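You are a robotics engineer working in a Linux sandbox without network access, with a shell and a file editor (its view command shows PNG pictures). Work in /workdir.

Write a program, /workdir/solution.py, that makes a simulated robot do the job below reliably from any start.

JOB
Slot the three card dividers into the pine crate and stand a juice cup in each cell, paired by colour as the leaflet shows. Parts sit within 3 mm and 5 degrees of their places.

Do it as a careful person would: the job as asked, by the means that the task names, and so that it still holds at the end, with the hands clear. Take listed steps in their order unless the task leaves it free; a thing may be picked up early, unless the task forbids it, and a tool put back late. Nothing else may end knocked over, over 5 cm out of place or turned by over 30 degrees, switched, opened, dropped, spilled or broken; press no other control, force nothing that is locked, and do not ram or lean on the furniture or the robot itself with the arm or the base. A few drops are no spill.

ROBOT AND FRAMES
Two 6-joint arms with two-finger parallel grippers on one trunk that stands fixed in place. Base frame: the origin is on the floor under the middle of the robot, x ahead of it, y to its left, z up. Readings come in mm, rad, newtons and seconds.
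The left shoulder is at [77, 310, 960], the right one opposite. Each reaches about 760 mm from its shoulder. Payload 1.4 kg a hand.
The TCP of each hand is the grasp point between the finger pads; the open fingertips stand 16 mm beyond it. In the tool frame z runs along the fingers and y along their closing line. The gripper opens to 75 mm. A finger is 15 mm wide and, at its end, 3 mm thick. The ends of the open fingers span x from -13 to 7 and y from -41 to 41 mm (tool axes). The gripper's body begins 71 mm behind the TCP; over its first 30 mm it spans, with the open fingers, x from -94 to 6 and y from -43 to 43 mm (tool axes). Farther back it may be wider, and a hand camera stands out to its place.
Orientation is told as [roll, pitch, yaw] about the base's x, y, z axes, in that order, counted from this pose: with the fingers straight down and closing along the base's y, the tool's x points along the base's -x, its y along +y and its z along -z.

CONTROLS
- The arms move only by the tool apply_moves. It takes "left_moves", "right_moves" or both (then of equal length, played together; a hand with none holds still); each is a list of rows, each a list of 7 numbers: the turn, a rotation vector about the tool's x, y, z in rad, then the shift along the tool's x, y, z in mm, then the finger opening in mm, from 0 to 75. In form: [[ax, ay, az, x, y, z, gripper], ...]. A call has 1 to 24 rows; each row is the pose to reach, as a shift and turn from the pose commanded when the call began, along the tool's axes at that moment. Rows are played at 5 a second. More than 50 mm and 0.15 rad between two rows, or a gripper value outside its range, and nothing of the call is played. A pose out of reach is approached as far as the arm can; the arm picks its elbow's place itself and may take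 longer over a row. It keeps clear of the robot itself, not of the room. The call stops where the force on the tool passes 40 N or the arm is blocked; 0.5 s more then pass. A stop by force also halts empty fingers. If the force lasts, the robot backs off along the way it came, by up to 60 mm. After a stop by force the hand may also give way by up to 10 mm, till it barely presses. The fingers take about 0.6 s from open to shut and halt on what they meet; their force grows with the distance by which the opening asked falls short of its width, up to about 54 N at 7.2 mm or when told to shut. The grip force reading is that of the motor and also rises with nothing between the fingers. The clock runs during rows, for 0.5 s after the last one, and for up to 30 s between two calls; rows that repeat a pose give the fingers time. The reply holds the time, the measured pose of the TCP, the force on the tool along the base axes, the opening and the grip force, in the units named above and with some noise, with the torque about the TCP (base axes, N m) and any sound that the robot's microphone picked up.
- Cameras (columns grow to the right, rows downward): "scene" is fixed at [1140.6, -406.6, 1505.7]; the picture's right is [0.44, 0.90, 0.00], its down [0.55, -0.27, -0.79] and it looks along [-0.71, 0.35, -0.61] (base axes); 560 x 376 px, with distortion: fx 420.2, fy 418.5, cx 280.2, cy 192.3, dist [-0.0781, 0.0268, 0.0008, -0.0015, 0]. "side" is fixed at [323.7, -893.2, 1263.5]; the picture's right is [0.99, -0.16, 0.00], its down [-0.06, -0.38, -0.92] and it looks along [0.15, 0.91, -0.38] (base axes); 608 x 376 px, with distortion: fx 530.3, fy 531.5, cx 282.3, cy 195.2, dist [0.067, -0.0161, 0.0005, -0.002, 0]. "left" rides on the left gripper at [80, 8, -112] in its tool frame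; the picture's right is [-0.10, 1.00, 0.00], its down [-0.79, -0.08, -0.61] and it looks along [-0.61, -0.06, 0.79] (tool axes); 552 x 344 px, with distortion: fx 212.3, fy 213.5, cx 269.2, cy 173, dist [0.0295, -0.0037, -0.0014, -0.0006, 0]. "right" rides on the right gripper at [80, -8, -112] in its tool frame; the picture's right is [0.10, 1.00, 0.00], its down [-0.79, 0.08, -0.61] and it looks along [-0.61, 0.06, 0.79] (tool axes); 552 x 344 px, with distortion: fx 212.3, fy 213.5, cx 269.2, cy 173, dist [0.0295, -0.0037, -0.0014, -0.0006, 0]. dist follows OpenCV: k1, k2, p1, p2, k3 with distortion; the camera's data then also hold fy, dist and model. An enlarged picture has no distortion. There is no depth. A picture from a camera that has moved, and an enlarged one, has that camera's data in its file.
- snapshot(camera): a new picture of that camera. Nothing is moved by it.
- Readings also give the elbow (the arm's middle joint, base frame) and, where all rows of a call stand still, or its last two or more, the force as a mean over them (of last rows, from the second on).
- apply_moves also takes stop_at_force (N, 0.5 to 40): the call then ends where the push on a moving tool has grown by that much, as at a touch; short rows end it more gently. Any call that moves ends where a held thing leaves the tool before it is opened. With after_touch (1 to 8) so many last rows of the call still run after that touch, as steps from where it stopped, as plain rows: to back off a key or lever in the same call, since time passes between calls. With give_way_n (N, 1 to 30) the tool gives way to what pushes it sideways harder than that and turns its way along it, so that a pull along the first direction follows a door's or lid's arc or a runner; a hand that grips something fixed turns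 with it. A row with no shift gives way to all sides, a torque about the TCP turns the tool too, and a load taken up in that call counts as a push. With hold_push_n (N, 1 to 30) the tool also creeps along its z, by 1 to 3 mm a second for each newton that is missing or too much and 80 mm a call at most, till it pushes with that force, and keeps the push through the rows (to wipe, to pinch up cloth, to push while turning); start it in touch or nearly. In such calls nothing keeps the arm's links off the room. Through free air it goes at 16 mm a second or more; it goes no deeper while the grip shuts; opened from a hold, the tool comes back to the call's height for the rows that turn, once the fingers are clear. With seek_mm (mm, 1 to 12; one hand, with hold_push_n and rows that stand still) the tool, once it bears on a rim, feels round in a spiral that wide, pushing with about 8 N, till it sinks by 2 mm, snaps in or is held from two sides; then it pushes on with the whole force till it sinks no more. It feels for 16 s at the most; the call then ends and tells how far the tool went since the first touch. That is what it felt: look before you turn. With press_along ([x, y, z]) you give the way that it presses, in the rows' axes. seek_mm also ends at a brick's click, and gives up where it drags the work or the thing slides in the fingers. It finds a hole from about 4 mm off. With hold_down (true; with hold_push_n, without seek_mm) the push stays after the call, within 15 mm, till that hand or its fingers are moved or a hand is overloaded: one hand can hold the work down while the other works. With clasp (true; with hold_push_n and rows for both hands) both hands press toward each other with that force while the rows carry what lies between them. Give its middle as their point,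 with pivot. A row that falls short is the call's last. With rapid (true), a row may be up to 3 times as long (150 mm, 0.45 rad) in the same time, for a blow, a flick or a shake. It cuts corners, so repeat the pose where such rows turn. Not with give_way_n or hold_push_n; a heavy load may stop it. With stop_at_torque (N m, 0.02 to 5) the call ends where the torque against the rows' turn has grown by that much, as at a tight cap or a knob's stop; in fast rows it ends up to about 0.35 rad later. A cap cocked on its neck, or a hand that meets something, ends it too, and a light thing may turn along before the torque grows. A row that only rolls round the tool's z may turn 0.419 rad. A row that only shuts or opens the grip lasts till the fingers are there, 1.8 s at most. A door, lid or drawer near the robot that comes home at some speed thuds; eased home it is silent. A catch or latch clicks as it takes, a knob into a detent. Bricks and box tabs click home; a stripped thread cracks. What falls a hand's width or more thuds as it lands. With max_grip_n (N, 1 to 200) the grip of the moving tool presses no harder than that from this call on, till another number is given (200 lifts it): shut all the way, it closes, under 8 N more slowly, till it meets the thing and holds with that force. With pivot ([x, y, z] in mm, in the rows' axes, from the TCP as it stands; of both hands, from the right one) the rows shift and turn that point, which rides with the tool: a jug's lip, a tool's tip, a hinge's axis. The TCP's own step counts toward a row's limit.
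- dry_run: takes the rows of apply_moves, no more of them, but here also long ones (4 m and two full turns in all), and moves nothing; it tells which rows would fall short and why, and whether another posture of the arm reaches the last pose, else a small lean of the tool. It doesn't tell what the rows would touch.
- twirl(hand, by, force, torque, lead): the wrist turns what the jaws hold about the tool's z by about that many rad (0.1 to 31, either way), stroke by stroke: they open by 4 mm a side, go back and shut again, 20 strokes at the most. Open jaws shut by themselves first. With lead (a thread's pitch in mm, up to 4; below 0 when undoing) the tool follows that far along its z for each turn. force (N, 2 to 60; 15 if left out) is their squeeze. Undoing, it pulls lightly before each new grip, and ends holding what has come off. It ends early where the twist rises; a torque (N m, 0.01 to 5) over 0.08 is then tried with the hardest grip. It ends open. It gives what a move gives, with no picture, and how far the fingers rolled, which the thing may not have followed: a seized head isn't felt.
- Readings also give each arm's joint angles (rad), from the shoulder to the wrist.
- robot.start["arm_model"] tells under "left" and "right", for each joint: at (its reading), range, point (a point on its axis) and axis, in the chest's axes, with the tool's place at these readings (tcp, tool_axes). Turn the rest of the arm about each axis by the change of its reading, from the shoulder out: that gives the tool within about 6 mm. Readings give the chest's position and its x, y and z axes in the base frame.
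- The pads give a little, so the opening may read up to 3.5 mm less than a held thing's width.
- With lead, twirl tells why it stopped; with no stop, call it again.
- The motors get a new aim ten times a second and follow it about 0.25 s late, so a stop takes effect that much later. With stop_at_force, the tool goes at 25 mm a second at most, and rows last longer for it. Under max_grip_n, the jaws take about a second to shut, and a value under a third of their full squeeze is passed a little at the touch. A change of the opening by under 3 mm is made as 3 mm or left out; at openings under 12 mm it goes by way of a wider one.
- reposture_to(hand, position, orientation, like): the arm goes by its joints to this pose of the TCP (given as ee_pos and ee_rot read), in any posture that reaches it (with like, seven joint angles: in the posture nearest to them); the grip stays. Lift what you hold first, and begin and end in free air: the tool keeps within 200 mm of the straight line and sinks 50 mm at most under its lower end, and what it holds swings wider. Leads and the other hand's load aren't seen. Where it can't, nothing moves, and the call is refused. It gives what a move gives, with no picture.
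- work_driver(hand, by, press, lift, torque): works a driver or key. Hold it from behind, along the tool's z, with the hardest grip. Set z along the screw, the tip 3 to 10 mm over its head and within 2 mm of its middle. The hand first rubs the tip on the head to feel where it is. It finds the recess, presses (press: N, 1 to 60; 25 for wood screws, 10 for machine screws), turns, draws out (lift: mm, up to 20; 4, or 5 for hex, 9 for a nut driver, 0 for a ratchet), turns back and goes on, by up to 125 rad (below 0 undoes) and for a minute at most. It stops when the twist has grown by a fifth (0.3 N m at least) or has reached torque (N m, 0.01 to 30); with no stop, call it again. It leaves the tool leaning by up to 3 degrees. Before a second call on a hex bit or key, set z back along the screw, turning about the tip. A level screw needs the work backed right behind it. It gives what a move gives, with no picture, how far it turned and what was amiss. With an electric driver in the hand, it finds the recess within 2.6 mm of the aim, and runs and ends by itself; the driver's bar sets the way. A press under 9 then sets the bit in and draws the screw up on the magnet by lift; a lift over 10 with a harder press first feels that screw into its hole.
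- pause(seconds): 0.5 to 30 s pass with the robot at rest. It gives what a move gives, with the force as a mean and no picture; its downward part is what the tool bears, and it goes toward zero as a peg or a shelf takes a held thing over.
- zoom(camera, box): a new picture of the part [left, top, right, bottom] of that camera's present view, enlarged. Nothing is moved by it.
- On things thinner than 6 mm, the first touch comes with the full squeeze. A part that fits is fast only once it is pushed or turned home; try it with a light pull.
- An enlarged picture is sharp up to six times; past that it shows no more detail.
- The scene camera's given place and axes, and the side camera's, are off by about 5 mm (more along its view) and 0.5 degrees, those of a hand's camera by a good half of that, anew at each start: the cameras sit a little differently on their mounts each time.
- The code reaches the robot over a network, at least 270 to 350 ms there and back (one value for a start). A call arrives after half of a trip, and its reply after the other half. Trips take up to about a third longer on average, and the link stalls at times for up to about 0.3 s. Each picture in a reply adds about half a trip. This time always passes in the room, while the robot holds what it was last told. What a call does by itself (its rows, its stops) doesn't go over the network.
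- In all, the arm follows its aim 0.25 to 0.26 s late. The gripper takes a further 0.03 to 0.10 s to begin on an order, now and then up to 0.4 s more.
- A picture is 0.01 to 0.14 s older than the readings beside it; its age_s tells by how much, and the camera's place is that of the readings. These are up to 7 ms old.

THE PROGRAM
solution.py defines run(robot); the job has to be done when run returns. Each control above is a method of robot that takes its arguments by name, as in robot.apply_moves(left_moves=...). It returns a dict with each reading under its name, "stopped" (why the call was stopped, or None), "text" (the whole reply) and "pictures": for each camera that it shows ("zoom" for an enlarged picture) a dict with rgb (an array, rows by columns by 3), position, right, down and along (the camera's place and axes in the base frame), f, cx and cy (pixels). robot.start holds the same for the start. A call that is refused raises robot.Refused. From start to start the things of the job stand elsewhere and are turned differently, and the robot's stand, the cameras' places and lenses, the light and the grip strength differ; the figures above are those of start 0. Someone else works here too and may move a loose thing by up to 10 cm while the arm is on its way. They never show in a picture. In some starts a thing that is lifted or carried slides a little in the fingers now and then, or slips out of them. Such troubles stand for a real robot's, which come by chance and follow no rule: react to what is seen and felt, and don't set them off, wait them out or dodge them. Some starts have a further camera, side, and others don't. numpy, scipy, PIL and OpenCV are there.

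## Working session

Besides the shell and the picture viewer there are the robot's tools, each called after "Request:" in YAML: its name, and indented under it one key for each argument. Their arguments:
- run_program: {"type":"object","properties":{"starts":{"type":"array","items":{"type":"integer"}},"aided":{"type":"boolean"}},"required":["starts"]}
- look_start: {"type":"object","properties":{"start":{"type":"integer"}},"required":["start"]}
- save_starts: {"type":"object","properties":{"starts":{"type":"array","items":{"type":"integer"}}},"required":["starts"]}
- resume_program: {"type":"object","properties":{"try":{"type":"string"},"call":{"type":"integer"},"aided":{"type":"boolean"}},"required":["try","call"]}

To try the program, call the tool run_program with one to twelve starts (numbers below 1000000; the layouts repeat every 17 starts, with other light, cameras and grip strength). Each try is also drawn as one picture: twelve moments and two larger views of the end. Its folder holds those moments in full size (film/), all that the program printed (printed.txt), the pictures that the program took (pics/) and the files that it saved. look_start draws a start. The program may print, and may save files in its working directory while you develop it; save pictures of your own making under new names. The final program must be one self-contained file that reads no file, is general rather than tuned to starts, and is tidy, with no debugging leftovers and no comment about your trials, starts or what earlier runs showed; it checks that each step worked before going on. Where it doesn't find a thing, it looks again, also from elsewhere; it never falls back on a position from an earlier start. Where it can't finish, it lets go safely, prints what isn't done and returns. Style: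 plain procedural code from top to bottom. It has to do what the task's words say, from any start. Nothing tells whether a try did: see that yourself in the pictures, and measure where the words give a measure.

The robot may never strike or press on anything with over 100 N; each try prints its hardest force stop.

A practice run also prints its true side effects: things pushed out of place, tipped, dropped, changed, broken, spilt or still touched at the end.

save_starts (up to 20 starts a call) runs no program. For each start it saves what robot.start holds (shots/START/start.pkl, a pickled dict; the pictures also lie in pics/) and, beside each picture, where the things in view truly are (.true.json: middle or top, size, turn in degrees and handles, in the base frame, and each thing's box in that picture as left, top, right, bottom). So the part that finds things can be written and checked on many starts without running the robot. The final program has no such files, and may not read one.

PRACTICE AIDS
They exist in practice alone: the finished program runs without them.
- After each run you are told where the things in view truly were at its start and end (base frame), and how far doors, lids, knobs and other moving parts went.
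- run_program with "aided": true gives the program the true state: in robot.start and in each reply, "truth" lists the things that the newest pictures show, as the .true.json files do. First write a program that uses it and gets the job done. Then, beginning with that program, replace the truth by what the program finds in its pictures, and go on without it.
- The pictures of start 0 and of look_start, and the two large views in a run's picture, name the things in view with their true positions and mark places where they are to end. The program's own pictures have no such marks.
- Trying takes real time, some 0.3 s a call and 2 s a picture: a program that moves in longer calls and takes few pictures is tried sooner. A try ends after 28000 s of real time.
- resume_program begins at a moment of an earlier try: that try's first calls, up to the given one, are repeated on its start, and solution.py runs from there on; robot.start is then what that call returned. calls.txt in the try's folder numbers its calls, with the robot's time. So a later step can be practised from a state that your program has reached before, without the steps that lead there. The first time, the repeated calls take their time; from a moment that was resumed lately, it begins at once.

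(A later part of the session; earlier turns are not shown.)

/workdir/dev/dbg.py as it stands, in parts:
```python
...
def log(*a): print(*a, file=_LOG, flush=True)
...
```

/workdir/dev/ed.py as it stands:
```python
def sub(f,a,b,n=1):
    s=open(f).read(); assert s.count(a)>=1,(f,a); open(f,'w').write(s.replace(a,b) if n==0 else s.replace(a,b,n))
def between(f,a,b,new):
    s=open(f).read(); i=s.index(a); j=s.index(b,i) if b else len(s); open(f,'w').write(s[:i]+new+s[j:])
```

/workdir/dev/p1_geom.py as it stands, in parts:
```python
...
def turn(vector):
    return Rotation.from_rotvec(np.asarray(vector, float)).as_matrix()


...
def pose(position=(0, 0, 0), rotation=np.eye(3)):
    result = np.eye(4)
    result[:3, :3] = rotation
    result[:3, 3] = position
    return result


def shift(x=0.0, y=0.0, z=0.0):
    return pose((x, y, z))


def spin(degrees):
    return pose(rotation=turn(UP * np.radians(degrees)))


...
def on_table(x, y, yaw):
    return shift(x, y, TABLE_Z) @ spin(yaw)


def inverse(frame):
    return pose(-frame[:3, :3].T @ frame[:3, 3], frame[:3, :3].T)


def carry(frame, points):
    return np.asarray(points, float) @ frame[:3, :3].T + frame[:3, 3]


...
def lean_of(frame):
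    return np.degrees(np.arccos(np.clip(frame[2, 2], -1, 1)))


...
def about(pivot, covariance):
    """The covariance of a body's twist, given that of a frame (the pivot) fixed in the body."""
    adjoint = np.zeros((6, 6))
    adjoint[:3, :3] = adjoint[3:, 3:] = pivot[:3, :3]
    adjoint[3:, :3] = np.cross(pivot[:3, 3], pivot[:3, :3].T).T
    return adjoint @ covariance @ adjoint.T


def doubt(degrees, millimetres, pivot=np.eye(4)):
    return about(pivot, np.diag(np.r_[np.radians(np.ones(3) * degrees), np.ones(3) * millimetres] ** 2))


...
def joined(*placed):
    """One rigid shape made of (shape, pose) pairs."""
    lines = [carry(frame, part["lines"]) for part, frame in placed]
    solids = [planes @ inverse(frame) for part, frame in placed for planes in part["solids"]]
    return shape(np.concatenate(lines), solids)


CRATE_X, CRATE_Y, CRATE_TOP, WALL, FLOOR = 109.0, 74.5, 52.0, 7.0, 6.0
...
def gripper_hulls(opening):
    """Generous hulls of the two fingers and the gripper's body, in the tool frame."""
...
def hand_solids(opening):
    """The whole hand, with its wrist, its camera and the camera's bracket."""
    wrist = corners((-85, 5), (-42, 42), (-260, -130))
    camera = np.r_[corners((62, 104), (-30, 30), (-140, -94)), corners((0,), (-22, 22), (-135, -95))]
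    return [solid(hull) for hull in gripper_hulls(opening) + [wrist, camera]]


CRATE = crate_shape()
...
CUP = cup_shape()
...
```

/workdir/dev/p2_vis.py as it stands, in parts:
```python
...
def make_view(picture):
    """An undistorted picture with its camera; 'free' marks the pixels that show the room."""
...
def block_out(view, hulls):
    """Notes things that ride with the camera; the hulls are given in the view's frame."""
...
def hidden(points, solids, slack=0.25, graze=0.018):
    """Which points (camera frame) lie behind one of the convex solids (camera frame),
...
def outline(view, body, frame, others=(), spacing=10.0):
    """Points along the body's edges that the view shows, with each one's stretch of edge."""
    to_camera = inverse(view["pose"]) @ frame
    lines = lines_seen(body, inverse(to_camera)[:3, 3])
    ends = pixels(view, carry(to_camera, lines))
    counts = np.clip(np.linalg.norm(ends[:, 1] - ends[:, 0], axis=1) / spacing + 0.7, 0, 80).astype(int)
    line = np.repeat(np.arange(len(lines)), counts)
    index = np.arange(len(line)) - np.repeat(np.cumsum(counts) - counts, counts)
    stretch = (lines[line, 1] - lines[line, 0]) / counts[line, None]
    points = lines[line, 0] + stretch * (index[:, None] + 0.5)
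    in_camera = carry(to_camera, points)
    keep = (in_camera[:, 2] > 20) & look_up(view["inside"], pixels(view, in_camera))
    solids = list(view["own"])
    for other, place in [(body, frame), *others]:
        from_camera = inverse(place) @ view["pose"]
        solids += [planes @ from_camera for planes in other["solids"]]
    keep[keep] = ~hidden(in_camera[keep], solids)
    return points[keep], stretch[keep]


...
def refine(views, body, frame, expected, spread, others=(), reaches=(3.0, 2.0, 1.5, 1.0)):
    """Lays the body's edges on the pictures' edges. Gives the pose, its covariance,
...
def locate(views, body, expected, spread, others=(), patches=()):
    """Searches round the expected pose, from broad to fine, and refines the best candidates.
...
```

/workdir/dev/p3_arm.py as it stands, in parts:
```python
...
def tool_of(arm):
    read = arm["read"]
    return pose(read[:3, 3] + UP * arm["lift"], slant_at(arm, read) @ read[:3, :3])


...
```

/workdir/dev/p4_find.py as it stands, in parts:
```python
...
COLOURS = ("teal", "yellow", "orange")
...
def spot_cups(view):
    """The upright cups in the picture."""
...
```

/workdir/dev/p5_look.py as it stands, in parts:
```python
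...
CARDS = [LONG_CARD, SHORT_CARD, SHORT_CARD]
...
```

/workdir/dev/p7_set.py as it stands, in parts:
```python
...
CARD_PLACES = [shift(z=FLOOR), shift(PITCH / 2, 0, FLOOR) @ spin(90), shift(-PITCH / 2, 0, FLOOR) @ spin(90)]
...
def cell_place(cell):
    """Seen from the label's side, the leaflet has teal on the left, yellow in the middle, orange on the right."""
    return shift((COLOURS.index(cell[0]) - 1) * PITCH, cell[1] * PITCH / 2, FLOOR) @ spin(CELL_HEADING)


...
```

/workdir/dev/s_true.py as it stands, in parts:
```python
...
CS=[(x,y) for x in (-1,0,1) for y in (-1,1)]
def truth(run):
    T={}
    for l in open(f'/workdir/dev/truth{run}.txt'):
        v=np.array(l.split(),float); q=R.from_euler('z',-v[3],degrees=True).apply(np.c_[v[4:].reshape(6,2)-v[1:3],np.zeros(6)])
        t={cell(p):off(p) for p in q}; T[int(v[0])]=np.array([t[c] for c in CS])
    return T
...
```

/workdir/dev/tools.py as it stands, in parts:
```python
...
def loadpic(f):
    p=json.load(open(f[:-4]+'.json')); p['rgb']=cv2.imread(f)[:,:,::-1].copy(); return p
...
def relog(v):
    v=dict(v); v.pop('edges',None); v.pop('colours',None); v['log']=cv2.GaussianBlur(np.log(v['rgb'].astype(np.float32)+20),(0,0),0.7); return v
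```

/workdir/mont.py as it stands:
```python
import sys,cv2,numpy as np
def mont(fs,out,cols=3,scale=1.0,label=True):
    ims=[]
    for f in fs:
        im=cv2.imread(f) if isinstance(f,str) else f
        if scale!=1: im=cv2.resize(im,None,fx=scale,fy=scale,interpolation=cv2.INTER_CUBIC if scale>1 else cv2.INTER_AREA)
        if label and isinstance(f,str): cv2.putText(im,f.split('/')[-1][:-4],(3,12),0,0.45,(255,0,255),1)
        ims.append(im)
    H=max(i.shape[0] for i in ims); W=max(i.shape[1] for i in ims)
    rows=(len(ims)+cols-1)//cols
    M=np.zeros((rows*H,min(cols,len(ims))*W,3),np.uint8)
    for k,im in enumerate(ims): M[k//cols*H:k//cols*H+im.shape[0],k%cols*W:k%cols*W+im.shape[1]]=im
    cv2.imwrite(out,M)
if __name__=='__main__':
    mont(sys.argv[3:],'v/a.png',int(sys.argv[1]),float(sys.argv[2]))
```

```bash
cd /workdir && cat > dev/ds.py <<'E'
"""Rebuilds the views of cup releases and checks of a run, in the crate's frame."""
from tools import *
import re
def PL(l):
    m=re.search(r'\(([-\d.]+),([-\d.]+),([-\d.]+) r\[([^\]]*)\]',l)
    return m and pose([float(m.group(i)) for i in (1,2,3)],turn(np.radians([float(x) for x in m.group(4).split()])))
def cell_of(T): return (COLOURS[int(np.round(T[0,3]/69))+1],int(np.sign(T[1,3])))
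FULL=joined((CRATE,np.eye(4)),*zip(CARDS,CARD_PLACES))
def mount(name):
    s=1 if name=='left' else -1
    return pose((80,8*s,-112),Rotation.from_matrix(np.array([[-.1*s,1,0],[-.79,-.08*s,-.61],[-.61,-.06*s,.79]]).T).as_matrix())
def events(d):
    zc=[int(l.split()[0]) for l in open(d+'/calls.txt') if l.split()[-1]=='zoom']
    zf=sorted(glob.glob(d+'/pics/*_zoom.png'),key=lambda f:int(os.path.basename(f).split('_')[0])); assert len(zc)==len(zf)
    pic=dict(zip(zc,zf)); sights=[]; out=[]; cups={}; on=False; held=None; mode=None; op={'left':75.,'right':75.}
    for l in open(d+'/log.txt'):
        m=re.match(r' +f\d+ c(\d+)',l)
        if m: c=int(m.group(1))
        m=re.match(r'  jaws (\w+) \S+ -> (\S+)',l)
        if m and m.group(1)=='right': op['right']=float(m.group(2))
        m=re.match(r' +sight (\w+) crate OK \(([-\d]+),([-\d]+),740 y([-\d.]+)\).*slant\[(.*)\] lift([-\d.]+)',l)
        if m: sights.append(dict(name=m.group(1),pic=pic.get(c),crate=on_table(*map(float,m.group(2,3,4))),slant=turn(np.radians([float(x) for x in m.group(5).split()])),lift=float(m.group(6)),opening=75. if mode=='check' else op[m.group(1)],call=c))
        if l.startswith('take_cup'): on=True
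        if not on: continue
        if re.match('stand_cup|adjust|take_cup|withdraw',l): held=None; mode='cup'
        if l.startswith('check'): mode='check'; ev=None
        if l.startswith('  gauge') and PL(l) is not None: held=dict(place=PL(l),sights=sights[-2:])
        if l.startswith('  inspect') and PL(l) is not None:
            T=PL(l); cell=cell_of(T)
            if mode=='cup' and held: out.append(dict(kind='release',cell=cell,held=held,place=T,sights=sights[-2:],others={k:v for k,v in cups.items() if k!=cell})); cups[cell]=T
            if mode=='check':
                if ev is None: ev=dict(kind='check',sights=sights[-2:],before=dict(cups),found={}); out.append(ev)
                ev['found'][cell]=T
    return out
def rebuild(s,riders,hand=None):
    v=make_view(loadpic(s['pic'])); side=1 if s['name']=='left' else -1
    arm=dict(base=np.array([60.,300*side,960]),read=v['pose']@inverse(mount(s['name'])),slant=s['slant'],lift=s['lift'],opening=s['opening'])
    tool=inverse(s['crate'])@tool_of(arm); v['pose']=tool@mount(s['name'])
    block_out(v,[carry(tool,h) for h in gripper_hulls(s['opening'])])
    if hand is not None: v['own']+=[p@inverse(hand[1])@v['pose'] for p in hand_solids(hand[0])]
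    f=locate([v],FULL,np.eye(4),doubt(0.6,1.5),riders)
    f=refine([v],FULL,f['pose'],f['pose'],doubt(2,5),riders,(1.3,1.0,1.0))
    v['pose']=inverse(f['pose'])@v['pose']; v['fit']=f; v['tool']=inverse(f['pose'])@tool
    return v
def pair(ss,riders):
    own=rebuild(ss[0],riders); return [rebuild(ss[1],riders,(ss[0]['opening'],own['tool'])),own]
def rim(T): return carry(T,(0,0,88))[:2]
def stood(T): return shift(*rim(T),FLOOR)
def slim(v): return {k:x for k,x in v.items() if k not in ('log','edges','colours')}
if __name__=='__main__':
    os.makedirs('/workdir/v/ds',exist_ok=True)
    for d in sys.argv[1:]:
        E=events(d)
        for e in E:
            if e['kind']=='release':
                o=[(CUP,stood(T)) for T in e['others'].values()]
                e['held']['views']=[slim(v) for v in pair(e['held']['sights'],o+[(CUP,e['held']['place'])])]
                e['views']=[slim(v) for v in pair(e['sights'],o+[(CUP,stood(e['place']))])]
            else: e['views']=[slim(v) for v in pair(e['sights'],[(CUP,stood(T)) for T in e['before'].values()])]
        pickle.dump(E,open('/workdir/v/ds/'+os.path.basename(d)+'.pkl','wb')); print(d,len(E),flush=True)
E
cd dev && export OMP_NUM_THREADS=1 OPENBLAS_NUM_THREADS=1 && time (ls -d /workdir/runs/017_* | xargs -n 6 -P 2 python3 ds.py) ; du -sh ../v/ds; df -h /workdir | tail -1
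```

```text
/workdir/runs/017_start17 7
/workdir/runs/017_start23 16
/workdir/runs/017_start18 11
/workdir/runs/017_start24 7
/workdir/runs/017_start25 9
/workdir/runs/017_start19 17
/workdir/runs/017_start26 8
/workdir/runs/017_start20 9
/workdir/runs/017_start27 9
/workdir/runs/017_start21 8
/workdir/runs/017_start22 7
/workdir/runs/017_start33 12
398M	../v/ds
/dev/vda        252G  4.4G   77G   6% /
real	1m2.943s
user	2m0.729s
sys	0m2.698s
```

```bash
cd /workdir/dev && cat > t_cup.py <<'E'
from ds import *
from s_true import truth
np.set_printoptions(suppress=True,precision=2,linewidth=200,sign=' ',floatmode='fixed')
TR=truth('017'); CS=[(c,y) for c in COLOURS for y in (-1,1)]
def fit(views,start,spread,others): return locate(views,CUP,start,spread,[(FULL,np.eye(4))]+others)['pose']
TOP=shift(z=88)
def standing(views,T,others):
    s=stood(T); fixed=doubt(0.05,(1.5,1.5,0.05)); loose=doubt(0.7,(1.5,1.5,0.7),TOP)
    return dict(log=rim(T),both=rim(fit(views,s,fixed,others)),loose=rim(fit(views,s,loose,others)),helper=rim(fit(views[:1],s,fixed,others)),own=rim(fit(views[1:],s,fixed,others)))
out=[]
for s in map(int,sys.argv[2:]):
    for e in pickle.load(open(f'/workdir/v/ds/017_start{s}.pkl','rb')):
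        V=[relog(v) for v in e['views']]
        if e['kind']=='release':
            o=[(CUP,stood(T)) for T in e['others'].values()]; H=[relog(v) for v in e['held']['views']]; hp=e['held']['place']
            own=fit(H[1:],hp,doubt(0.3,1,TOP),o); both=fit(H,hp,doubt(0.3,1,TOP),o)
            out.append(dict(s=s,kind='rel',cell=e['cell'],est=standing(V,e['place'],o),held=dict(log=hp,own=own,both=both,helper=fit(H[:1],both,doubt(0.3,(1,1,0.3),TOP),o)),cov=[v['fit']['spread'] for v in H+V]))
        else:
            for cell,T in e['found'].items():
                out.append(dict(s=s,kind='chk',cell=cell,est=standing(V,T,[(CUP,stood(t)) for c,t in e['found'].items() if c!=cell])))
pickle.dump(out,open(f'/workdir/v/cup{sys.argv[1]}.pkl','wb'))
E
export OMP_NUM_THREADS=1 OPENBLAS_NUM_THREADS=1; time (python3 t_cup.py a 17 18 19 20 21 22 & python3 t_cup.py b 23 24 25 26 27 33; wait)
cat > t_cup2.py <<'E'
from ds import *
from s_true import truth
np.set_printoptions(suppress=True,precision=2,linewidth=200,sign=' ',floatmode='fixed')
TR=truth('017'); CS=[(c,y) for c in COLOURS for y in (-1,1)]
O=sum([pickle.load(open(f'/workdir/v/cup{k}.pkl','rb')) for k in 'ab'],[])
for kind in ('rel','chk'):
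    last={(o['s'],o['cell']):o for o in O if o['kind']==kind}
    t=np.array([TR[s][CS.index(c)]+cell_place(c)[:2,3]-(0,.4) for s,c in last])
    for k in O[0]['est']:
        d=np.array([o['est'][k] for o in last.values()])-t; print(kind,k,d.mean(0),d.std(0),np.abs(d).max(0))
R=[o for o in O if o['kind']=='rel']
d=np.array([o['est']['own']-o['est']['helper'] for o in R]); print('own-helper',d.mean(0),d.std(0))
for ref in ('loose','both','own','helper'):
  for k in R[0]['held']:
    d=np.array([o['est'][ref]-carry(o['held'][k],(0,0,44))[:2] for o in R]); u=d@spin(135)[:2,:2]; print(ref,'- held',k,u.mean(0),u.std(0))
for j,n in enumerate(('held helper','held own','helper','own')):
    print(n,np.mean([np.sqrt(np.diag(about(inverse(cell_place(o['cell'])@shift(z=88)),o['cov'][j])))*(57,57,57,1,1,1) for o in R],0))
E
python3 t_cup2.py
```

```text
rel log [ 0.01  0.08] [ 0.61  0.49] [ 1.64  1.34]
rel both [-0.20  0.29] [ 0.64  0.56] [ 2.09  1.69]
rel loose [-0.00  0.07] [ 0.60  0.46] [ 1.64  1.30]
rel helper [ 0.57  0.19] [ 0.69  0.57] [ 2.46  1.51]
rel own [-0.34  0.36] [ 0.70  0.61] [ 2.45  1.76]
chk log [-0.27  0.06] [ 0.80  0.47] [ 1.83  1.34]
chk both [ 0.02  0.18] [ 1.07  0.56] [ 2.88  1.59]
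chk loose [-0.22  0.13] [ 0.79  0.52] [ 1.85  1.40]
chk helper [ 0.56  0.29] [ 0.91  0.56] [ 2.47  1.80]
chk own [-0.99  0.26] [ 0.74  0.61] [ 2.65  1.60]
own-helper [-0.87  0.15] [ 0.52  0.67]
loose - held log [ 0.01 -0.16] [ 1.00  0.62]
loose - held own [ 0.09 -0.16] [ 1.06  0.63]
loose - held both [ 0.02 -0.18] [ 1.00  0.62]
loose - held helper [-0.02 -0.16] [ 0.99  0.63]
both - held log [ 0.26 -0.19] [ 1.04  0.67]
both - held own [ 0.34 -0.19] [ 1.09  0.68]
both - held both [ 0.27 -0.20] [ 1.03  0.67]
both - held helper [ 0.23 -0.18] [ 1.01  0.67]
own - held log [ 0.42 -0.13] [ 1.07  0.60]
own - held own [ 0.50 -0.13] [ 1.13  0.59]
own - held both [ 0.43 -0.15] [ 1.07  0.59]
own - held helper [ 0.39 -0.13] [ 1.05  0.61]
helper - held log [-0.30 -0.64] [ 1.02  0.74]
helper - held own [-0.23 -0.64] [ 1.08  0.75]
helper - held both [-0.29 -0.66] [ 1.01  0.74]
helper - held helper [-0.34 -0.64] [ 1.00  0.73]
held helper [ 0.18  0.17  0.10  0.25  0.43  0.49]
held own [ 0.11  0.13  0.06  0.16  0.11  0.20]
helper [ 0.16  0.16  0.09  0.24  0.41  0.46]
own [ 0.13  0.16  0.07  0.18  0.13  0.25]
real	0m54.992s
user	1m44.810s
sys	0m0.895s
```

```bash
cd /workdir/dev && cat > t_cup3.py <<'E'
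from ds import *
np.set_printoptions(suppress=True,precision=1,linewidth=200,sign=' ',floatmode='fixed')
O=sum([pickle.load(open(f'/workdir/v/cup{k}.pkl','rb')) for k in 'ab'],[])
R=[o for o in O if o['kind']=='rel']; S=spin(135)[:2,:2]; by={}
for o in R: by.setdefault((o['cell'],o['s']),[]).append(o)
for k in sorted(by):
    if len(by[k])>1 or k[0][0]=='orange': print(k[0][0][0],k[0][1],k[1],' | '.join(f"rim{(o['est']['loose']-rim(o['held']['log']))@S} tilt{(o['held']['log'][:2,3]-rim(o['held']['log']))@S} z{o['held']['log'][2,3]}" for o in by[k]))
E
python3 t_cup3.py | cut -c1-200
```

```text
o -1 17 rim[ 1.2  0.6] tilt[-1.1  0.1] z7.3
o -1 18 rim[ 2.4 -0.6] tilt[ 0.3 -0.7] z7.5 | rim[-0.2  0.3] tilt[-1.3  0.4] z7.4
o -1 19 rim[ 0.5  0.5] tilt[ 0.1  0.2] z8.1 | rim[-2.4 -2.2] tilt[-1.3 -0.4] z7.2
o -1 20 rim[ 1.9  0.3] tilt[-0.4 -0.2] z7.6
o -1 21 rim[ 0.4 -0.2] tilt[-1.0 -0.3] z7.2
o -1 22 rim[-0.0  0.6] tilt[-0.9  0.3] z7.9
o -1 23 rim[ 0.9 -0.3] tilt[ 0.2  0.1] z7.4
o -1 24 rim[ 0.7 -0.3] tilt[-0.4 -0.6] z7.6
o -1 25 rim[-0.2  0.6] tilt[-0.5 -0.1] z7.0
o -1 26 rim[ 0.3  0.3] tilt[-0.2  0.1] z8.0
o -1 27 rim[ 1.8  0.8] tilt[-0.4  0.4] z7.0 | rim[ 0.2 -0.7] tilt[-0.1 -0.2] z7.5
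o -1 33 rim[ 1.9 -0.8] tilt[ 0.9 -0.2] z7.2 | rim[ 0.5  0.2] tilt[-1.1 -0.2] z7.5 | rim[ 1.0 -0.5] tilt[-0.4 -0.0] z7.3
o 1 17 rim[-0.1 -0.3] tilt[-0.1 -0.3] z7.3
o 1 18 rim[-0.6  0.4] tilt[-0.5 -0.1] z7.3 | rim[ 0.3 -0.4] tilt[-0.7 -0.5] z7.7
o 1 19 rim[ 1.7  1.1] tilt[-1.0  0.1] z6.7 | rim[ 2.1 -0.2] tilt[ 0.1 -0.2] z8.2 | rim[ 1.7  0.0] tilt[-0.3 -0.1] z7.1 | rim[ 1.5 -0.9] tilt[-0.5 -0.1] z7.3
o 1 20 rim[-1.7 -0.1] tilt[-0.3  0.1] z8.8 | rim[ 0.4  0.8] tilt[-0.0  0.1] z7.2
o 1 21 rim[-0.6  0.0] tilt[-0.2  0.1] z6.9
o 1 22 rim[-1.1 -0.4] tilt[-0.2 -0.5] z7.7
o 1 23 rim[ 1.6  0.5] tilt[-0.2  0.1] z7.5
o 1 24 rim[-0.1 -0.1] tilt[-0.6 -0.1] z8.6
o 1 25 rim[ 1.2  0.1] tilt[-0.5 -0.1] z7.2 | rim[ 0.6  0.2] tilt[-0.6 -0.1] z7.7
o 1 26 rim[-0.2  0.3] tilt[-0.1 -0.0] z8.8
o 1 27 rim[ 0.0 -0.1] tilt[-0.5 -0.9] z8.0
o 1 33 rim[ 0.5  0.0] tilt[-1.3 -0.1] z6.7
t -1 21 rim[-1.4 -0.7] tilt[ 0.0  0.0] z7.5 | rim[-0.8 -1.8] tilt[-0.2 -1.0] z7.1
t -1 23 rim[-2.1 -1.8] tilt[-0.1  0.3] z8.7 | rim[-1.4 -1.1] tilt[-0.8 -0.3] z7.5 | rim[-0.6 -1.1] tilt[-0.6 -0.1] z6.0
t 1 18 rim[-1.3 -1.2] tilt[ 0.1 -0.3] z7.5 | rim[-0.9 -0.6] tilt[ 0.0 -0.1] z6.5
t 1 19 rim[-0.3  0.2] tilt[ 0.2  0.1] z7.5 | rim[-0.7 -0.3] tilt[-0.5 -0.1] z7.3 | rim[-1.2 -0.5] tilt[-0.1 -0.0] z7.7
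t 1 23 rim[-0.5 -0.2] tilt[-0.2 -0.2] z8.8 | rim[-1.1 -0.5] tilt[-0.2  0.1] z7.0
t 1 26 rim[-2.6 -0.1] tilt[-0.7 -0.2] z6.8 | rim[-1.2  0.8] tilt[-0.1  0.2] z6.9
y -1 18 rim[ 2.3  0.8] tilt[-0.2  0.1] z7.1 | rim[ 0.6  0.6] tilt[-0.1  0.3] z7.9
y -1 23 rim[-0.3 -0.7] tilt[-0.2  0.2] z7.2 | rim[-0.1  0.0] tilt[ 1.1  1.5] z6.3 | rim[-1.0 -3.6] tilt[ 0.4 -1.5] z7.3
y -1 33 rim[-1.9  0.6] tilt[-0.1 -0.4] z7.4 | rim[-0.9 -0.9] tilt[ 0.1  0.2] z7.5
y 1 19 rim[ 0.1  0.4] tilt[-0.5  0.6] z7.7 | rim[ 0.3 -0.1] tilt[-0.1  0.2] z7.5
y 1 23 rim[-0.0 -0.1] tilt[-0.4 -0.2] z8.2 | rim[ 0.5 -1.7] tilt[ 0.2 -0.3] z8.5
```

```bash
cd /workdir && d=runs/017_start19; grep -B1 -n 'gauge (70.0,33.6\|gauge (66.7,36.5' $d/log.txt | cut -c1-60; python3 mont.py 1 1.5 $d/f339.jpg $d/f348.jpg
```

```text
930-      f339 c1060 m0.65 col0.00 n101 d[ 0.  -0.7 -0. ][ 2
931:  gauge (66.7,36.5,104.3 r[  1.1  -0.1 135.2]) grip(20.7
--
953-      f348 c1092 m0.79 col0.00 n64 d[ 0.   0.2 -0. ][-0.
954:  gauge (70.0,33.6,7.3 r[ -0.4   0.1 135.1]) grip(24.2,-
```

View /workdir/v/a.png

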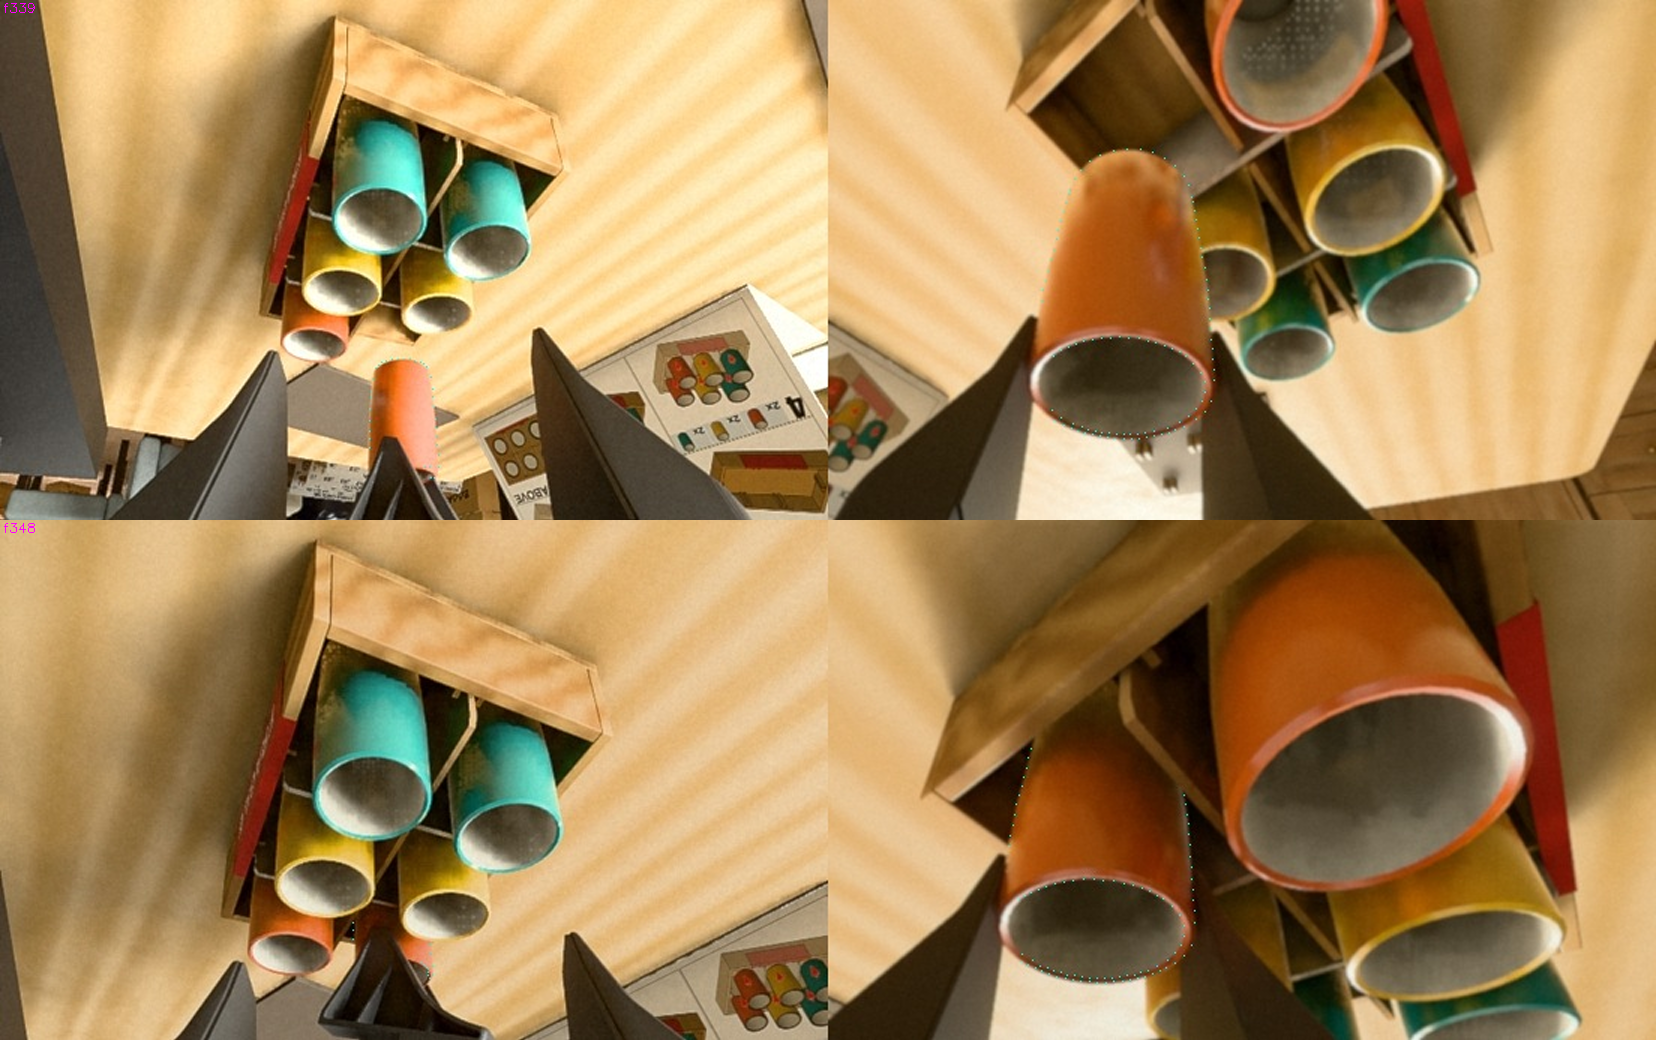

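```bash
cd /workdir && head -42 runs/017_start27/log.txt | grep -v '^      f' | cut -c1-190; for s in 17 18 19 20 21 22 23 24 25 26 33; do echo $s $(grep -E '^slide c.*crate' runs/017_start$s/log.txt | sed 's/slide c[0-9]* //; s/crate grip//') '=>' $(grep -B1 -m1 'slide done True' runs/017_start$s/log.txt | head -1 | cut -c25-52); done; python3 - <<'E'
import json,glob
for f in glob.glob('/workdir/shots/*/pics/*.true.json'):
    t=[t for t in json.load(open(f))['things'] if t['name']=='cup board']
    if t: print(t[0]); break
E
```

```text
find c4 crate
    sight left crate OK (527,136,740 y-74.7) tool(265,290,1056 h0 t21) slant[ 0.2 -4.8  0. ] lift5.8
find c6 dividers' board
    sight left dividers' board OK (431,493,740 y-77.3) tool(265,290,1055 h0 t21) slant[ 0.1 -5.  -0. ] lift4.8
  cups  of 0
slide c9 left crate grip(-72,-71,50 h0 t15) (340,0,740 y-90.0)
    sight left crate OK (538,148,740 y-74.6) tool(438,187,868 h-75 t13) slant[ 1.5 -4.2  0. ] lift2.2
    home c13 True miss[-0.  -0.2 -0.  -0.4  1.7  0.1] reach97
    sight left crate OK (538,147,740 y-74.6) tool(450,198,829 h-75 t15) slant[ 1.5 -4.1  0. ] lift2.9
    home c14 True miss[-0.1 -0.2  0.1 -0.6  0.6  1.2] reach98
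    sink c20 True miss[0.8 0.  0.4] F[-0.1 -0.3  0.6]
    sight left crate OK (538,146,740 y-74.6) tool(451,197,791 h-74 t15) slant[ 1.5 -4.1  0. ] lift3.3
    home c21 True miss[ 0.   0.3  0.1 -0.2 -1.3  0.8] reach106
  jaws left 0.0 -> 6.7 c22 grip 43.8 F[ 1.5 -0.7  2.3]
  jaws left 31.0 -> 30.9 c25 grip 0.1 F[ 1.7 -0.4  0. ]
    sight left crate OK (352,14,740 y-86.3) tool(271,74,860 h-90 t15) slant[ 1.6 -3.7 -0. ] lift0.4
slide done True
fit_card c27 [0] t=83
take_card c27 [] t=83
    sight left dividers' board OK (415,492,740 y-77.1) tool(486,504,870 h102 t14) slant[ 0.4 -4.9 -0. ] lift-3.0
    home c32 True miss[ 0.1 -0.3  0.4  1.1 -0.2 -0.8] reach30
    sight left dividers' board OK (419,491,740 y-77.1) tool(473,507,838 h103 t14) slant[ 0.1 -5.1  0. ] lift-0.6
    home c37 True miss[0.  0.2 0.2 0.5 0.5 0.6] reach26
    sink c42 True miss[-0.5  0.   0.9] F[0.8 0.2 1. ]
    sight left dividers' board OK (420,490,740 y-77.3) tool(477,505,804 h103 t15) slant[ 0.2 -5.3  0. ] lift0.9
    home c48 True miss[-0.3 -0.   0.2  0.6  1.  -0.8] reach33
  jaws left 0.0 -> 2.5 c49 grip 21.6 F[3.4 0.6 3.9]
insert_card c50 [0] t=145
    sight left crate OK (356,19,740 y-86.0) tool(350,14,875 h-86 t13) slant[ 1.2 -4.  -0. ] lift-1.3
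    sight right crate OK (347,13,740 y-83.2) tool(253,-200,974 h65 t24) slant[-1.5  3.1  0. ] lift-4.5
17 left (-72,-71,50 h0 t15) (325,0,740 y-90.0) => (338,0,740 y-90.3) tool(258,
18 left (-72,-71,50 h0 t15) (340,0,740 y-90.0) => (359,3,740 y-89.1) tool(275,
19 right (72,-71,50 h-180 t15) (340,0,740 y-90.0) => (357,4,740 y-90.3) tool(273
20 left (-72,-71,50 h0 t15) (340,0,740 y-90.0) left (-72,-71,50 h0 t15) (340,0,740 y-90.0) => (343,4,740 y-89.7) tool(271,
21 right (72,-71,50 h-180 t15) (340,0,740 y-90.0) => (340,-3,740 y-90.5) tool(26
22 right (106,-37,50 h90 t25) (340,0,740 y-90.0) => (349,-2,740 y-90.9) tool(30
23 right (72,-71,50 h-180 t15) (340,0,740 y-90.0) => (361,-3,740 y-91.3) tool(27
24 right (72,-71,50 h-180 t15) (340,0,740 y-90.0) => (347,1,740 y-90.9) tool(272
25 left (-72,-71,50 h0 t15) (340,0,740 y-90.0) => (353,-2,740 y-89.3) tool(274
26 left (-72,-71,50 h0 t15) (340,0,740 y-90.0) => (359,17,740 y-86.1) tool(272
33 right (106,-37,50 h90 t25) (340,0,740 y-90.0) => (357,-4,740 y-89.9) tool(31
{'name': 'cup board', 'centre': [498.0, -314.0, 743.0], 'size': [190.0, 260.0, 6.0], 'yaw': -101.0, 'tilt': 0, 'foot_top_z': [740.0, 746.0], 'box': [188, 150, 295, 184]}
```

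```bash
cd /workdir && for s in 17 18 19 20 21 22 23 24 25 26 27 33; do echo $s; grep '^  cups' runs/017_start$s/log.txt | head -6 | cut -c1-140; done; head -9 runs/017_start27/calls.txt; ls runs/017_start27/pics | grep png | head -14
```

```text
17
  cups o(470,-269)1.46 of 1
  cups t(544,-271)1.64 t(459,-184)1.63 y(540,-184)1.66 y(633,-271)1.63 o(460,-271)1.76 o(633,-182)1.57 of 6
  cups t(467,-186)1.71 t(544,-271)1.64 y(540,-184)1.66 y(633,-271)1.63 o(466,-273)1.48 o(633,-182)1.57 of 2
  cups t(459,-188)1.74 t(540,-274)1.68 y(538,-188)1.74 y(631,-275)1.55 o(460,-275)1.81 o(628,-187)1.60 of 6
  cups y(631,-275)1.55 o(628,-187)1.60 of 3
  cups y(492,-177)1.71 y(638,-271)1.47 o(633,-184)1.62 of 3
18
  cups  of 0
  cups  of 0
  cups  of 1
  cups  of 0
  cups t(471,-154)1.42 y(562,-141)1.32 o(486,-234)1.13 of 3
  cups t(478,-147)1.60 y(568,-137)1.72 o(484,-234)1.61 o(645,-135)1.58 of 4
19
  cups t(420,-313)1.36 t(473,-426)1.36 o(380,-394)1.44 of 3
  cups t(408,-311)1.61 t(461,-423)1.44 y(545,-456)1.48 y(487,-341)1.41 o(377,-392)1.47 of 5
  cups t(409,-325)1.49 t(461,-423)1.44 y(545,-456)1.48 y(487,-341)1.41 o(373,-406)1.36 of 2
  cups t(402,-323)1.56 t(457,-437)1.51 y(547,-474)1.50 y(481,-353)1.49 o(371,-404)1.49 of 5
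  cups  of 3
  cups  of 0
20
  cups  of 0
  cups  of 0
  cups  of 0
  cups  of 0
  cups t(476,-138)1.22 of 1
  cups t(486,-127)1.52 t(574,-205)1.31 y(570,-114)1.61 o(651,-101)1.57 o(498,-215)1.51 of 5
21
  cups t(352,-377)1.46 t(412,-486)1.45 y(497,-517)1.35 y(432,-404)1.22 o(330,-463)1.35 of 5
  cups t(353,-378)1.70 t(408,-483)1.55 y(496,-513)1.50 y(435,-402)1.40 o(327,-461)1.49 o(522,-427)1.46 of 6
  cups t(363,-368)1.53 t(427,-477)1.43 y(504,-508)1.32 y(451,-397)1.26 o(340,-454)1.35 o(522,-427)1.46 of 5
  cups t(364,-369)1.61 t(419,-475)1.55 y(507,-505)1.51 y(446,-392)1.42 o(339,-454)1.51 o(533,-419)1.37 of 6
22
  cups t(401,-284)1.42 t(455,-389)1.35 y(481,-307)1.60 o(377,-368)1.59 of 4
  cups t(456,-391)1.64 t(401,-284)1.56 y(483,-308)1.68 y(539,-416)1.54 o(376,-368)1.58 of 5
  cups t(413,-290)1.37 t(456,-391)1.64 y(483,-308)1.68 y(539,-416)1.54 o(383,-374)1.47 of 2
  cups t(461,-396)1.60 t(406,-289)1.51 y(488,-314)1.69 y(564,-431)1.60 o(384,-375)1.54 of 5
  cups  of 4
  cups  of 0
23
  cups t(388,-352)1.78 y(462,-378)1.74 o(357,-433)1.63 of 3
  cups t(387,-352)1.70 t(438,-462)1.57 y(467,-380)1.70 y(524,-495)1.52 o(358,-433)1.71 o(545,-406)1.63 of 6
  cups t(397,-360)1.76 t(446,-470)1.53 y(484,-394)1.45 y(534,-509)1.41 o(375,-449)1.54 o(545,-406)1.63 of 5
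  cups t(392,-358)1.67 t(441,-467)1.56 y(472,-387)1.62 y(549,-516)1.60 o(367,-444)1.70 o(545,-406)1.63 of 5
24
  cups t(475,-378)1.69 t(436,-267)1.64 o(398,-349)1.68 of 3
  cups t(430,-268)1.94 t(477,-380)1.74 y(554,-408)1.94 y(512,-299)1.86 o(398,-349)1.78 of 5
  cups t(490,-393)1.69 t(441,-276)1.62 y(554,-408)1.94 y(512,-299)1.86 o(405,-359)1.66 of 3
  cups t(437,-276)1.86 t(478,-387)1.66 y(521,-308)1.80 y(554,-408)1.94 o(402,-357)1.74 of 4
  cups  of 5
  cups  of 0
25
  cups t(425,-258)1.51 t(483,-360)1.38 o(402,-342)1.50 of 3
  cups t(481,-359)1.62 t(421,-257)1.60 y(503,-275)1.58 o(403,-342)1.50 o(591,-294)1.49 of 5
  cups t(434,-261)1.49 t(481,-359)1.62 y(503,-275)1.58 o(411,-345)1.30 o(591,-294)1.49 of 2
  cups t(425,-259)1.63 t(487,-363)1.59 y(507,-278)1.61 o(603,-298)1.54 o(406,-344)1.49 of 5
  cups  of 4
  cups  of 1
26
  cups  of 0
  cups  of 0
  cups  of 0
  cups o(503,-204)1.25 of 1
  cups t(480,-120)1.70 t(585,-181)1.64 y(562,-97)1.63 o(647,-72)1.67 o(501,-204)1.58 of 5
  cups  of 4
27
  cups  of 0
  cups t(445,-136)1.34 o(461,-223)1.38 of 2
  cups t(542,-212)1.67 t(444,-136)1.63 y(531,-124)1.72 y(636,-200)1.64 o(615,-112)1.66 o(457,-222)1.58 of 6
33
  cups t(408,-336)1.53 o(380,-422)1.51 of 2
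  cups t(394,-333)1.66 t(452,-439)1.57 y(559,-477)1.61 y(475,-356)1.60 o(375,-420)1.61 of 5
  cups t(390,-341)1.66 t(452,-439)1.57 y(470,-366)1.50 y(559,-477)1.61 o(362,-426)1.56 of 3
  cups t(439,-445)1.61 t(382,-340)1.59 y(463,-363)1.52 y(523,-472)1.47 o(362,-426)1.63 of 5
  cups  of 3
  cups o(550,-389)1.43 of 1
1 2.4 s apply_moves
2 3.9 s apply_moves
3 7.2 s apply_moves
4 8.8 s apply_moves
5 9.2 s snapshot
6 10.9 s zoom
7 12.1 s snapshot
8 14.1 s zoom
9 15.3 s snapshot
000_left.png
000_right.png
000_scene.png
000_side.png
006_left.png
007_zoom.png
008_left.png
009_zoom.png
011_right.png
015_zoom.png
018_zoom.png
026_zoom.png
035_zoom.png
041_zoom.png
```

```bash
cd /workdir && fs=""; for s in 27 18 20 26 17 33; do f=$(ls runs/017_start$s/pics/*_right.png | sed -n 2p); fs="$fs $f"; done; python3 mont.py 3 1.0 $fs; echo $fs
```

```text
runs/017_start27/pics/011_right.png runs/017_start18/pics/011_right.png runs/017_start20/pics/011_right.png runs/017_start26/pics/011_right.png runs/017_start17/pics/011_right.png runs/017_start33/pics/011_right.png
```

View /workdir/v/a.png

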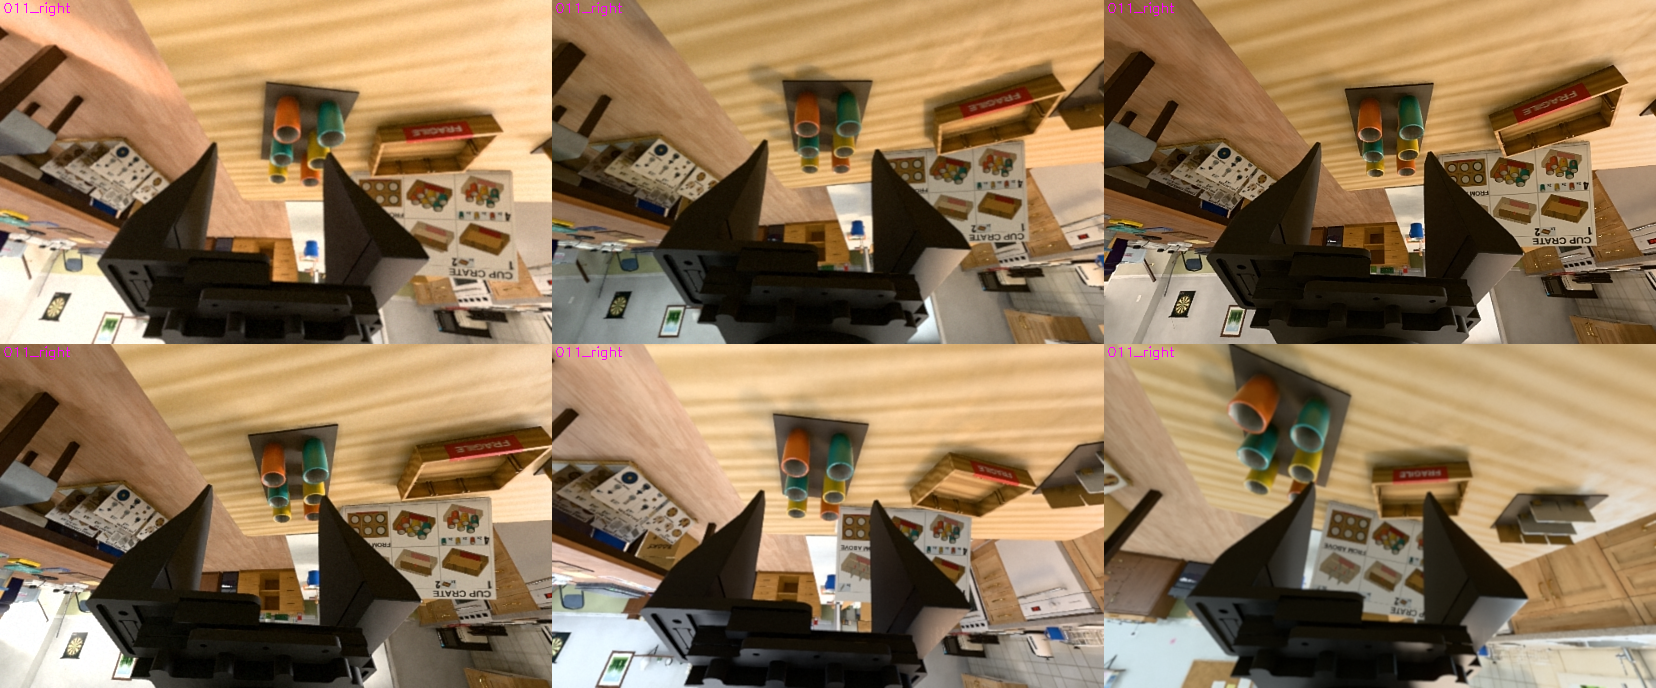

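```bash
cd /workdir && for d in runs/010_* runs/015_*; do echo -n "$(basename $d):$(grep -m1 '^  cups' $d/log.txt | sed 's/.*of//') "; done; echo; cd dev && cat > t_sc.py <<'E'
from tools import *
fs=[sorted(glob.glob(d+'/pics/*_right.png'))[1] for d in sorted(glob.glob('/workdir/runs/017_*'))]
from ds import mount
def V(f):
    v=make_view(loadpic(f)); tool=v['pose']@inverse(mount('right')); block_out(v,[carry(tool,h) for h in gripper_hulls(75)]); return v
import tools
for g in (0.018,0.0):
    hidden.__defaults__=(0.25,g); print(g,[len(spot_cups(V(f))) for f in fs])
hidden.__defaults__=(0.25,0.018)
L=tools.locate
def loc(*a):
    r=L(*a); print('  ',a[2][:3,3],round(r['match'],2),r['count'],round(r['colour'],2),round(lean_of(r['pose'])),r['pose'][2,3]); return r
tools.locate=loc; spot_cups(V(fs[10]))
E
python3 t_sc.py
```

```text
010_start11: 6 010_start12: 5 010_start13: 6 010_start14: 6 010_start15: 4 010_start2: 5 010_start3: 4 010_start5: 5 010_start6: 6 010_start7: 5 010_start8: 5 010_start9: 015_start0: 1 015_start1: 0 015_start14: 5 015_start2: 3 015_start3: 0 015_start4: 6 015_start5: 3 015_start9: 0 
0.018 [1, 0, 3, 0, 5, 4, 3, 3, 3, 0, 0, 2]
0.0 [1, 0, 3, 0, 5, 4, 3, 3, 3, 0, 0, 3]
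   [ 574. -180.  746.] 0.0 0 0.0 0 746.0
   [482. -92. 746.] 0.0 0 0.0 0 746.0
   [ 486. -180.  746.] 0.0 0 0.0 0 746.0
   [ 678. -180.  746.] 0.0 0 0.0 0 746.0
   [750. 380. 746.] 0.0 0 0.0 0 746.0
   [434. -96. 746.] 0.18 10 0.21 0 745.6557975548502
   [698. 284. 746.] 0.0 0 0.0 0 746.0
   [774. 280. 746.] 0.0 0 0.0 0 746.0
   [726. 416. 746.] 0.0 0 0.0 0 746.0
   [702. 376. 746.] 0.0 0 0.0 0 746.0
   [798. 376. 746.] 0.0 0 0.0 0 746.0
   [686. -84. 746.] 0.0 0 0.0 0 746.0
```

```bash
cd /workdir && diff dev_v10/p2_vis.py dev/p2_vis.py; diff dev_v10/p4_find.py dev/p4_find.py; grep -n -A16 'def find_cups' dev_v10/p*.py | cut -d- -f3- ; grep -n -A14 'def spot_cups' dev_v10/p4_find.py | head -5
```

```text
49,50c49,51
< def hidden(points, solids, slack=0.25):
<     """Which points (camera frame) lie behind one of the convex solids (camera frame)."""
---
> def hidden(points, solids, slack=0.25, graze=0.018):
>     """Which points (camera frame) lie behind one of the convex solids (camera frame),
>     or are seen past it by less than the grazing angle."""
53,54c54,56
<     rate = planes[:, :3] @ points.T
<     crossing = -(planes[:, 3:] + slack) / np.where(np.abs(rate) < 1e-9, 1e-9, rate)
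---
>     berth = graze * np.linalg.norm(points, axis=1)
>     rate = planes[:, :3] @ points.T + berth
>     crossing = (berth - planes[:, 3:] - slack) / np.where(np.abs(rate) < 1e-9, 1e-9, rate)
69c69
<         return thing["patches"](view)
---
>         return thing["patches"](view) if "patches" in thing else ()
74c74
< def scan(view, patches, places, height, count, apart):
---
> def scan(view, patches, places, height, count, spacing):
88c88
<         merit[np.hypot(places[:, 0] - x, places[:, 1] - y) < apart] = 0
---
>         merit[np.hypot(places[:, 0] - x, places[:, 1] - y) < spacing] = 0
dev_v10/p5_look.py:117:def find_cups(job, index=0):
    """Looks for the cups in a whole picture, and then in an enlarged one."""
    arm = job["right"]
    look_out(arm, index)
    known = spot_cups(take_view(arm)) + job["cups"]
    if known:
        middle = np.median([cup["pose"][:3, 3] for cup in known], axis=0)
        around = corners(np.linspace(-150, 190, 9), np.linspace(-170, 170, 9), (0, CUP_HEIGHT))
        note_cups(job, spot_cups(take_view(arm, middle + around)))
119:def spot_cups(view):
120-    """The upright cups in the picture."""
121-    places, height = table_grid(4.0, (0,)), TABLE_Z + BOARD_TOP
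122-    places[:, 2] = np.degrees(np.arctan2(places[:, 1] - view["pose"][1, 3], places[:, 0] - view["pose"][0, 3]))
123-    cups = []
```

```bash
cd /workdir/dev && python3 - <<'E'
from ed import *
sub('p2_vis.py','''    counts = np.clip(np.linalg.norm(ends[:, 1] - ends[:, 0], axis=1) / spacing + 0.7, 0, 80).astype(int)
''','''    lengths = np.linalg.norm(ends[:, 1] - ends[:, 0], axis=1)
    counts = np.clip(lengths / min(spacing, 1 + lengths.sum() / 50) + 0.7, 0, 80).astype(int)
''')
E
cat > t_sc.py <<'E'
from tools import *
from ds import mount
def V(f):
    v=make_view(loadpic(f)); tool=v['pose']@inverse(mount('right')); block_out(v,[carry(tool,h) for h in gripper_hulls(75)]); return v
for d in sorted(glob.glob('/workdir/runs/01[67]_*')):
    s=int(d.split('start')[1]); T={}
    for f in glob.glob(f'/workdir/shots/{s%17}/pics/*.true.json'):
        T.update({tuple(t['centre'][:2]):1 for t in json.load(open(f))['things'] if t['name']=='juice cup'})
    T=np.array(list(T)); out=[]
    for f in sorted(glob.glob(d+'/pics/*_right.png'),key=lambda f:int(os.path.basename(f).split('_')[0]))[1:2]:
        t=time.time(); c=spot_cups(V(f)); out.append(' '.join(f"{k['colour'][0]}{np.linalg.norm(T-k['pose'][:2,3],axis=1).min():.0f}({k['merit']:.1f})" for k in c)+f' {time.time()-t:.1f}s')
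    print(s,' | '.join(out))
E
python3 t_sc.py
```

```text
0 o3(1.7) t6(1.6) t9(1.6) y6(1.5) o20(1.4) y5(1.3) 0.9s
1 o10(1.5) t18(1.3) y25(1.3) t14(1.2) 0.9s
13 t7(1.4) o50(1.3) y10(1.3) o29(1.2) y38(1.2) 0.8s
14 y16(1.5) o13(1.4) t18(1.4) t13(1.4) y28(1.4) o20(1.2) 0.9s
2 t14(1.6) o16(1.6) y15(1.6) t13(1.6) y8(1.5) 0.9s
3 t7(1.6) t10(1.6) y25(1.5) o10(1.5) o32(1.4) y10(1.2) 0.9s
4 t18(1.6) y18(1.5) t19(1.5) o17(1.5) y28(1.5) o17(1.4) 0.9s
6 y9(1.5) y14(1.5) t17(1.4) t8(1.2) o14(1.2) o19(1.2) 0.9s
7 t2(1.4) y10(1.4) o10(1.3) t28(1.3) y11(1.3) 0.9s
8 o11(1.7) o13(1.7) y22(1.6) t7(1.6) t18(1.6) o205(1.1) 0.9s
17 o21(1.6) o3(1.6) y5(1.6) t8(1.5) t12(1.5) y20(1.5) 0.9s
18 t9(1.5) o13(1.4) y26(1.3) t13(1.2) 0.9s
19 t10(1.4) t11(1.4) o11(1.3) y7(1.3) y5(1.1) 0.9s
20 o10(1.4) t9(1.4) y15(1.3) t374(1.0) 0.9s
21 t18(1.5) y19(1.5) t15(1.4) o17(1.4) y14(1.3) o19(1.2) 1.0s
22 y5(1.5) t20(1.5) o5(1.4) t1(1.4) y17(1.4) 0.9s
23 t4(1.7) y10(1.6) o9(1.6) t15(1.5) y21(1.4) o20(1.2) 1.0s
24 t1(1.6) y8(1.6) o6(1.6) t18(1.6) y7(1.4) o277(1.0) 0.8s
25 t13(1.6) y5(1.5) t4(1.5) o3(1.4) o8(1.4) 1.0s
26 t6(1.6) t9(1.6) o3(1.5) y19(1.4) y9(1.0) 0.9s
27 t36(1.5) y55(1.5) t47(1.5) o19(1.5) o402(1.1) 0.8s
33 y29(1.5) y26(1.5) o14(1.5) t16(1.5) t13(1.4) o315(1.2) 1.1s
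```

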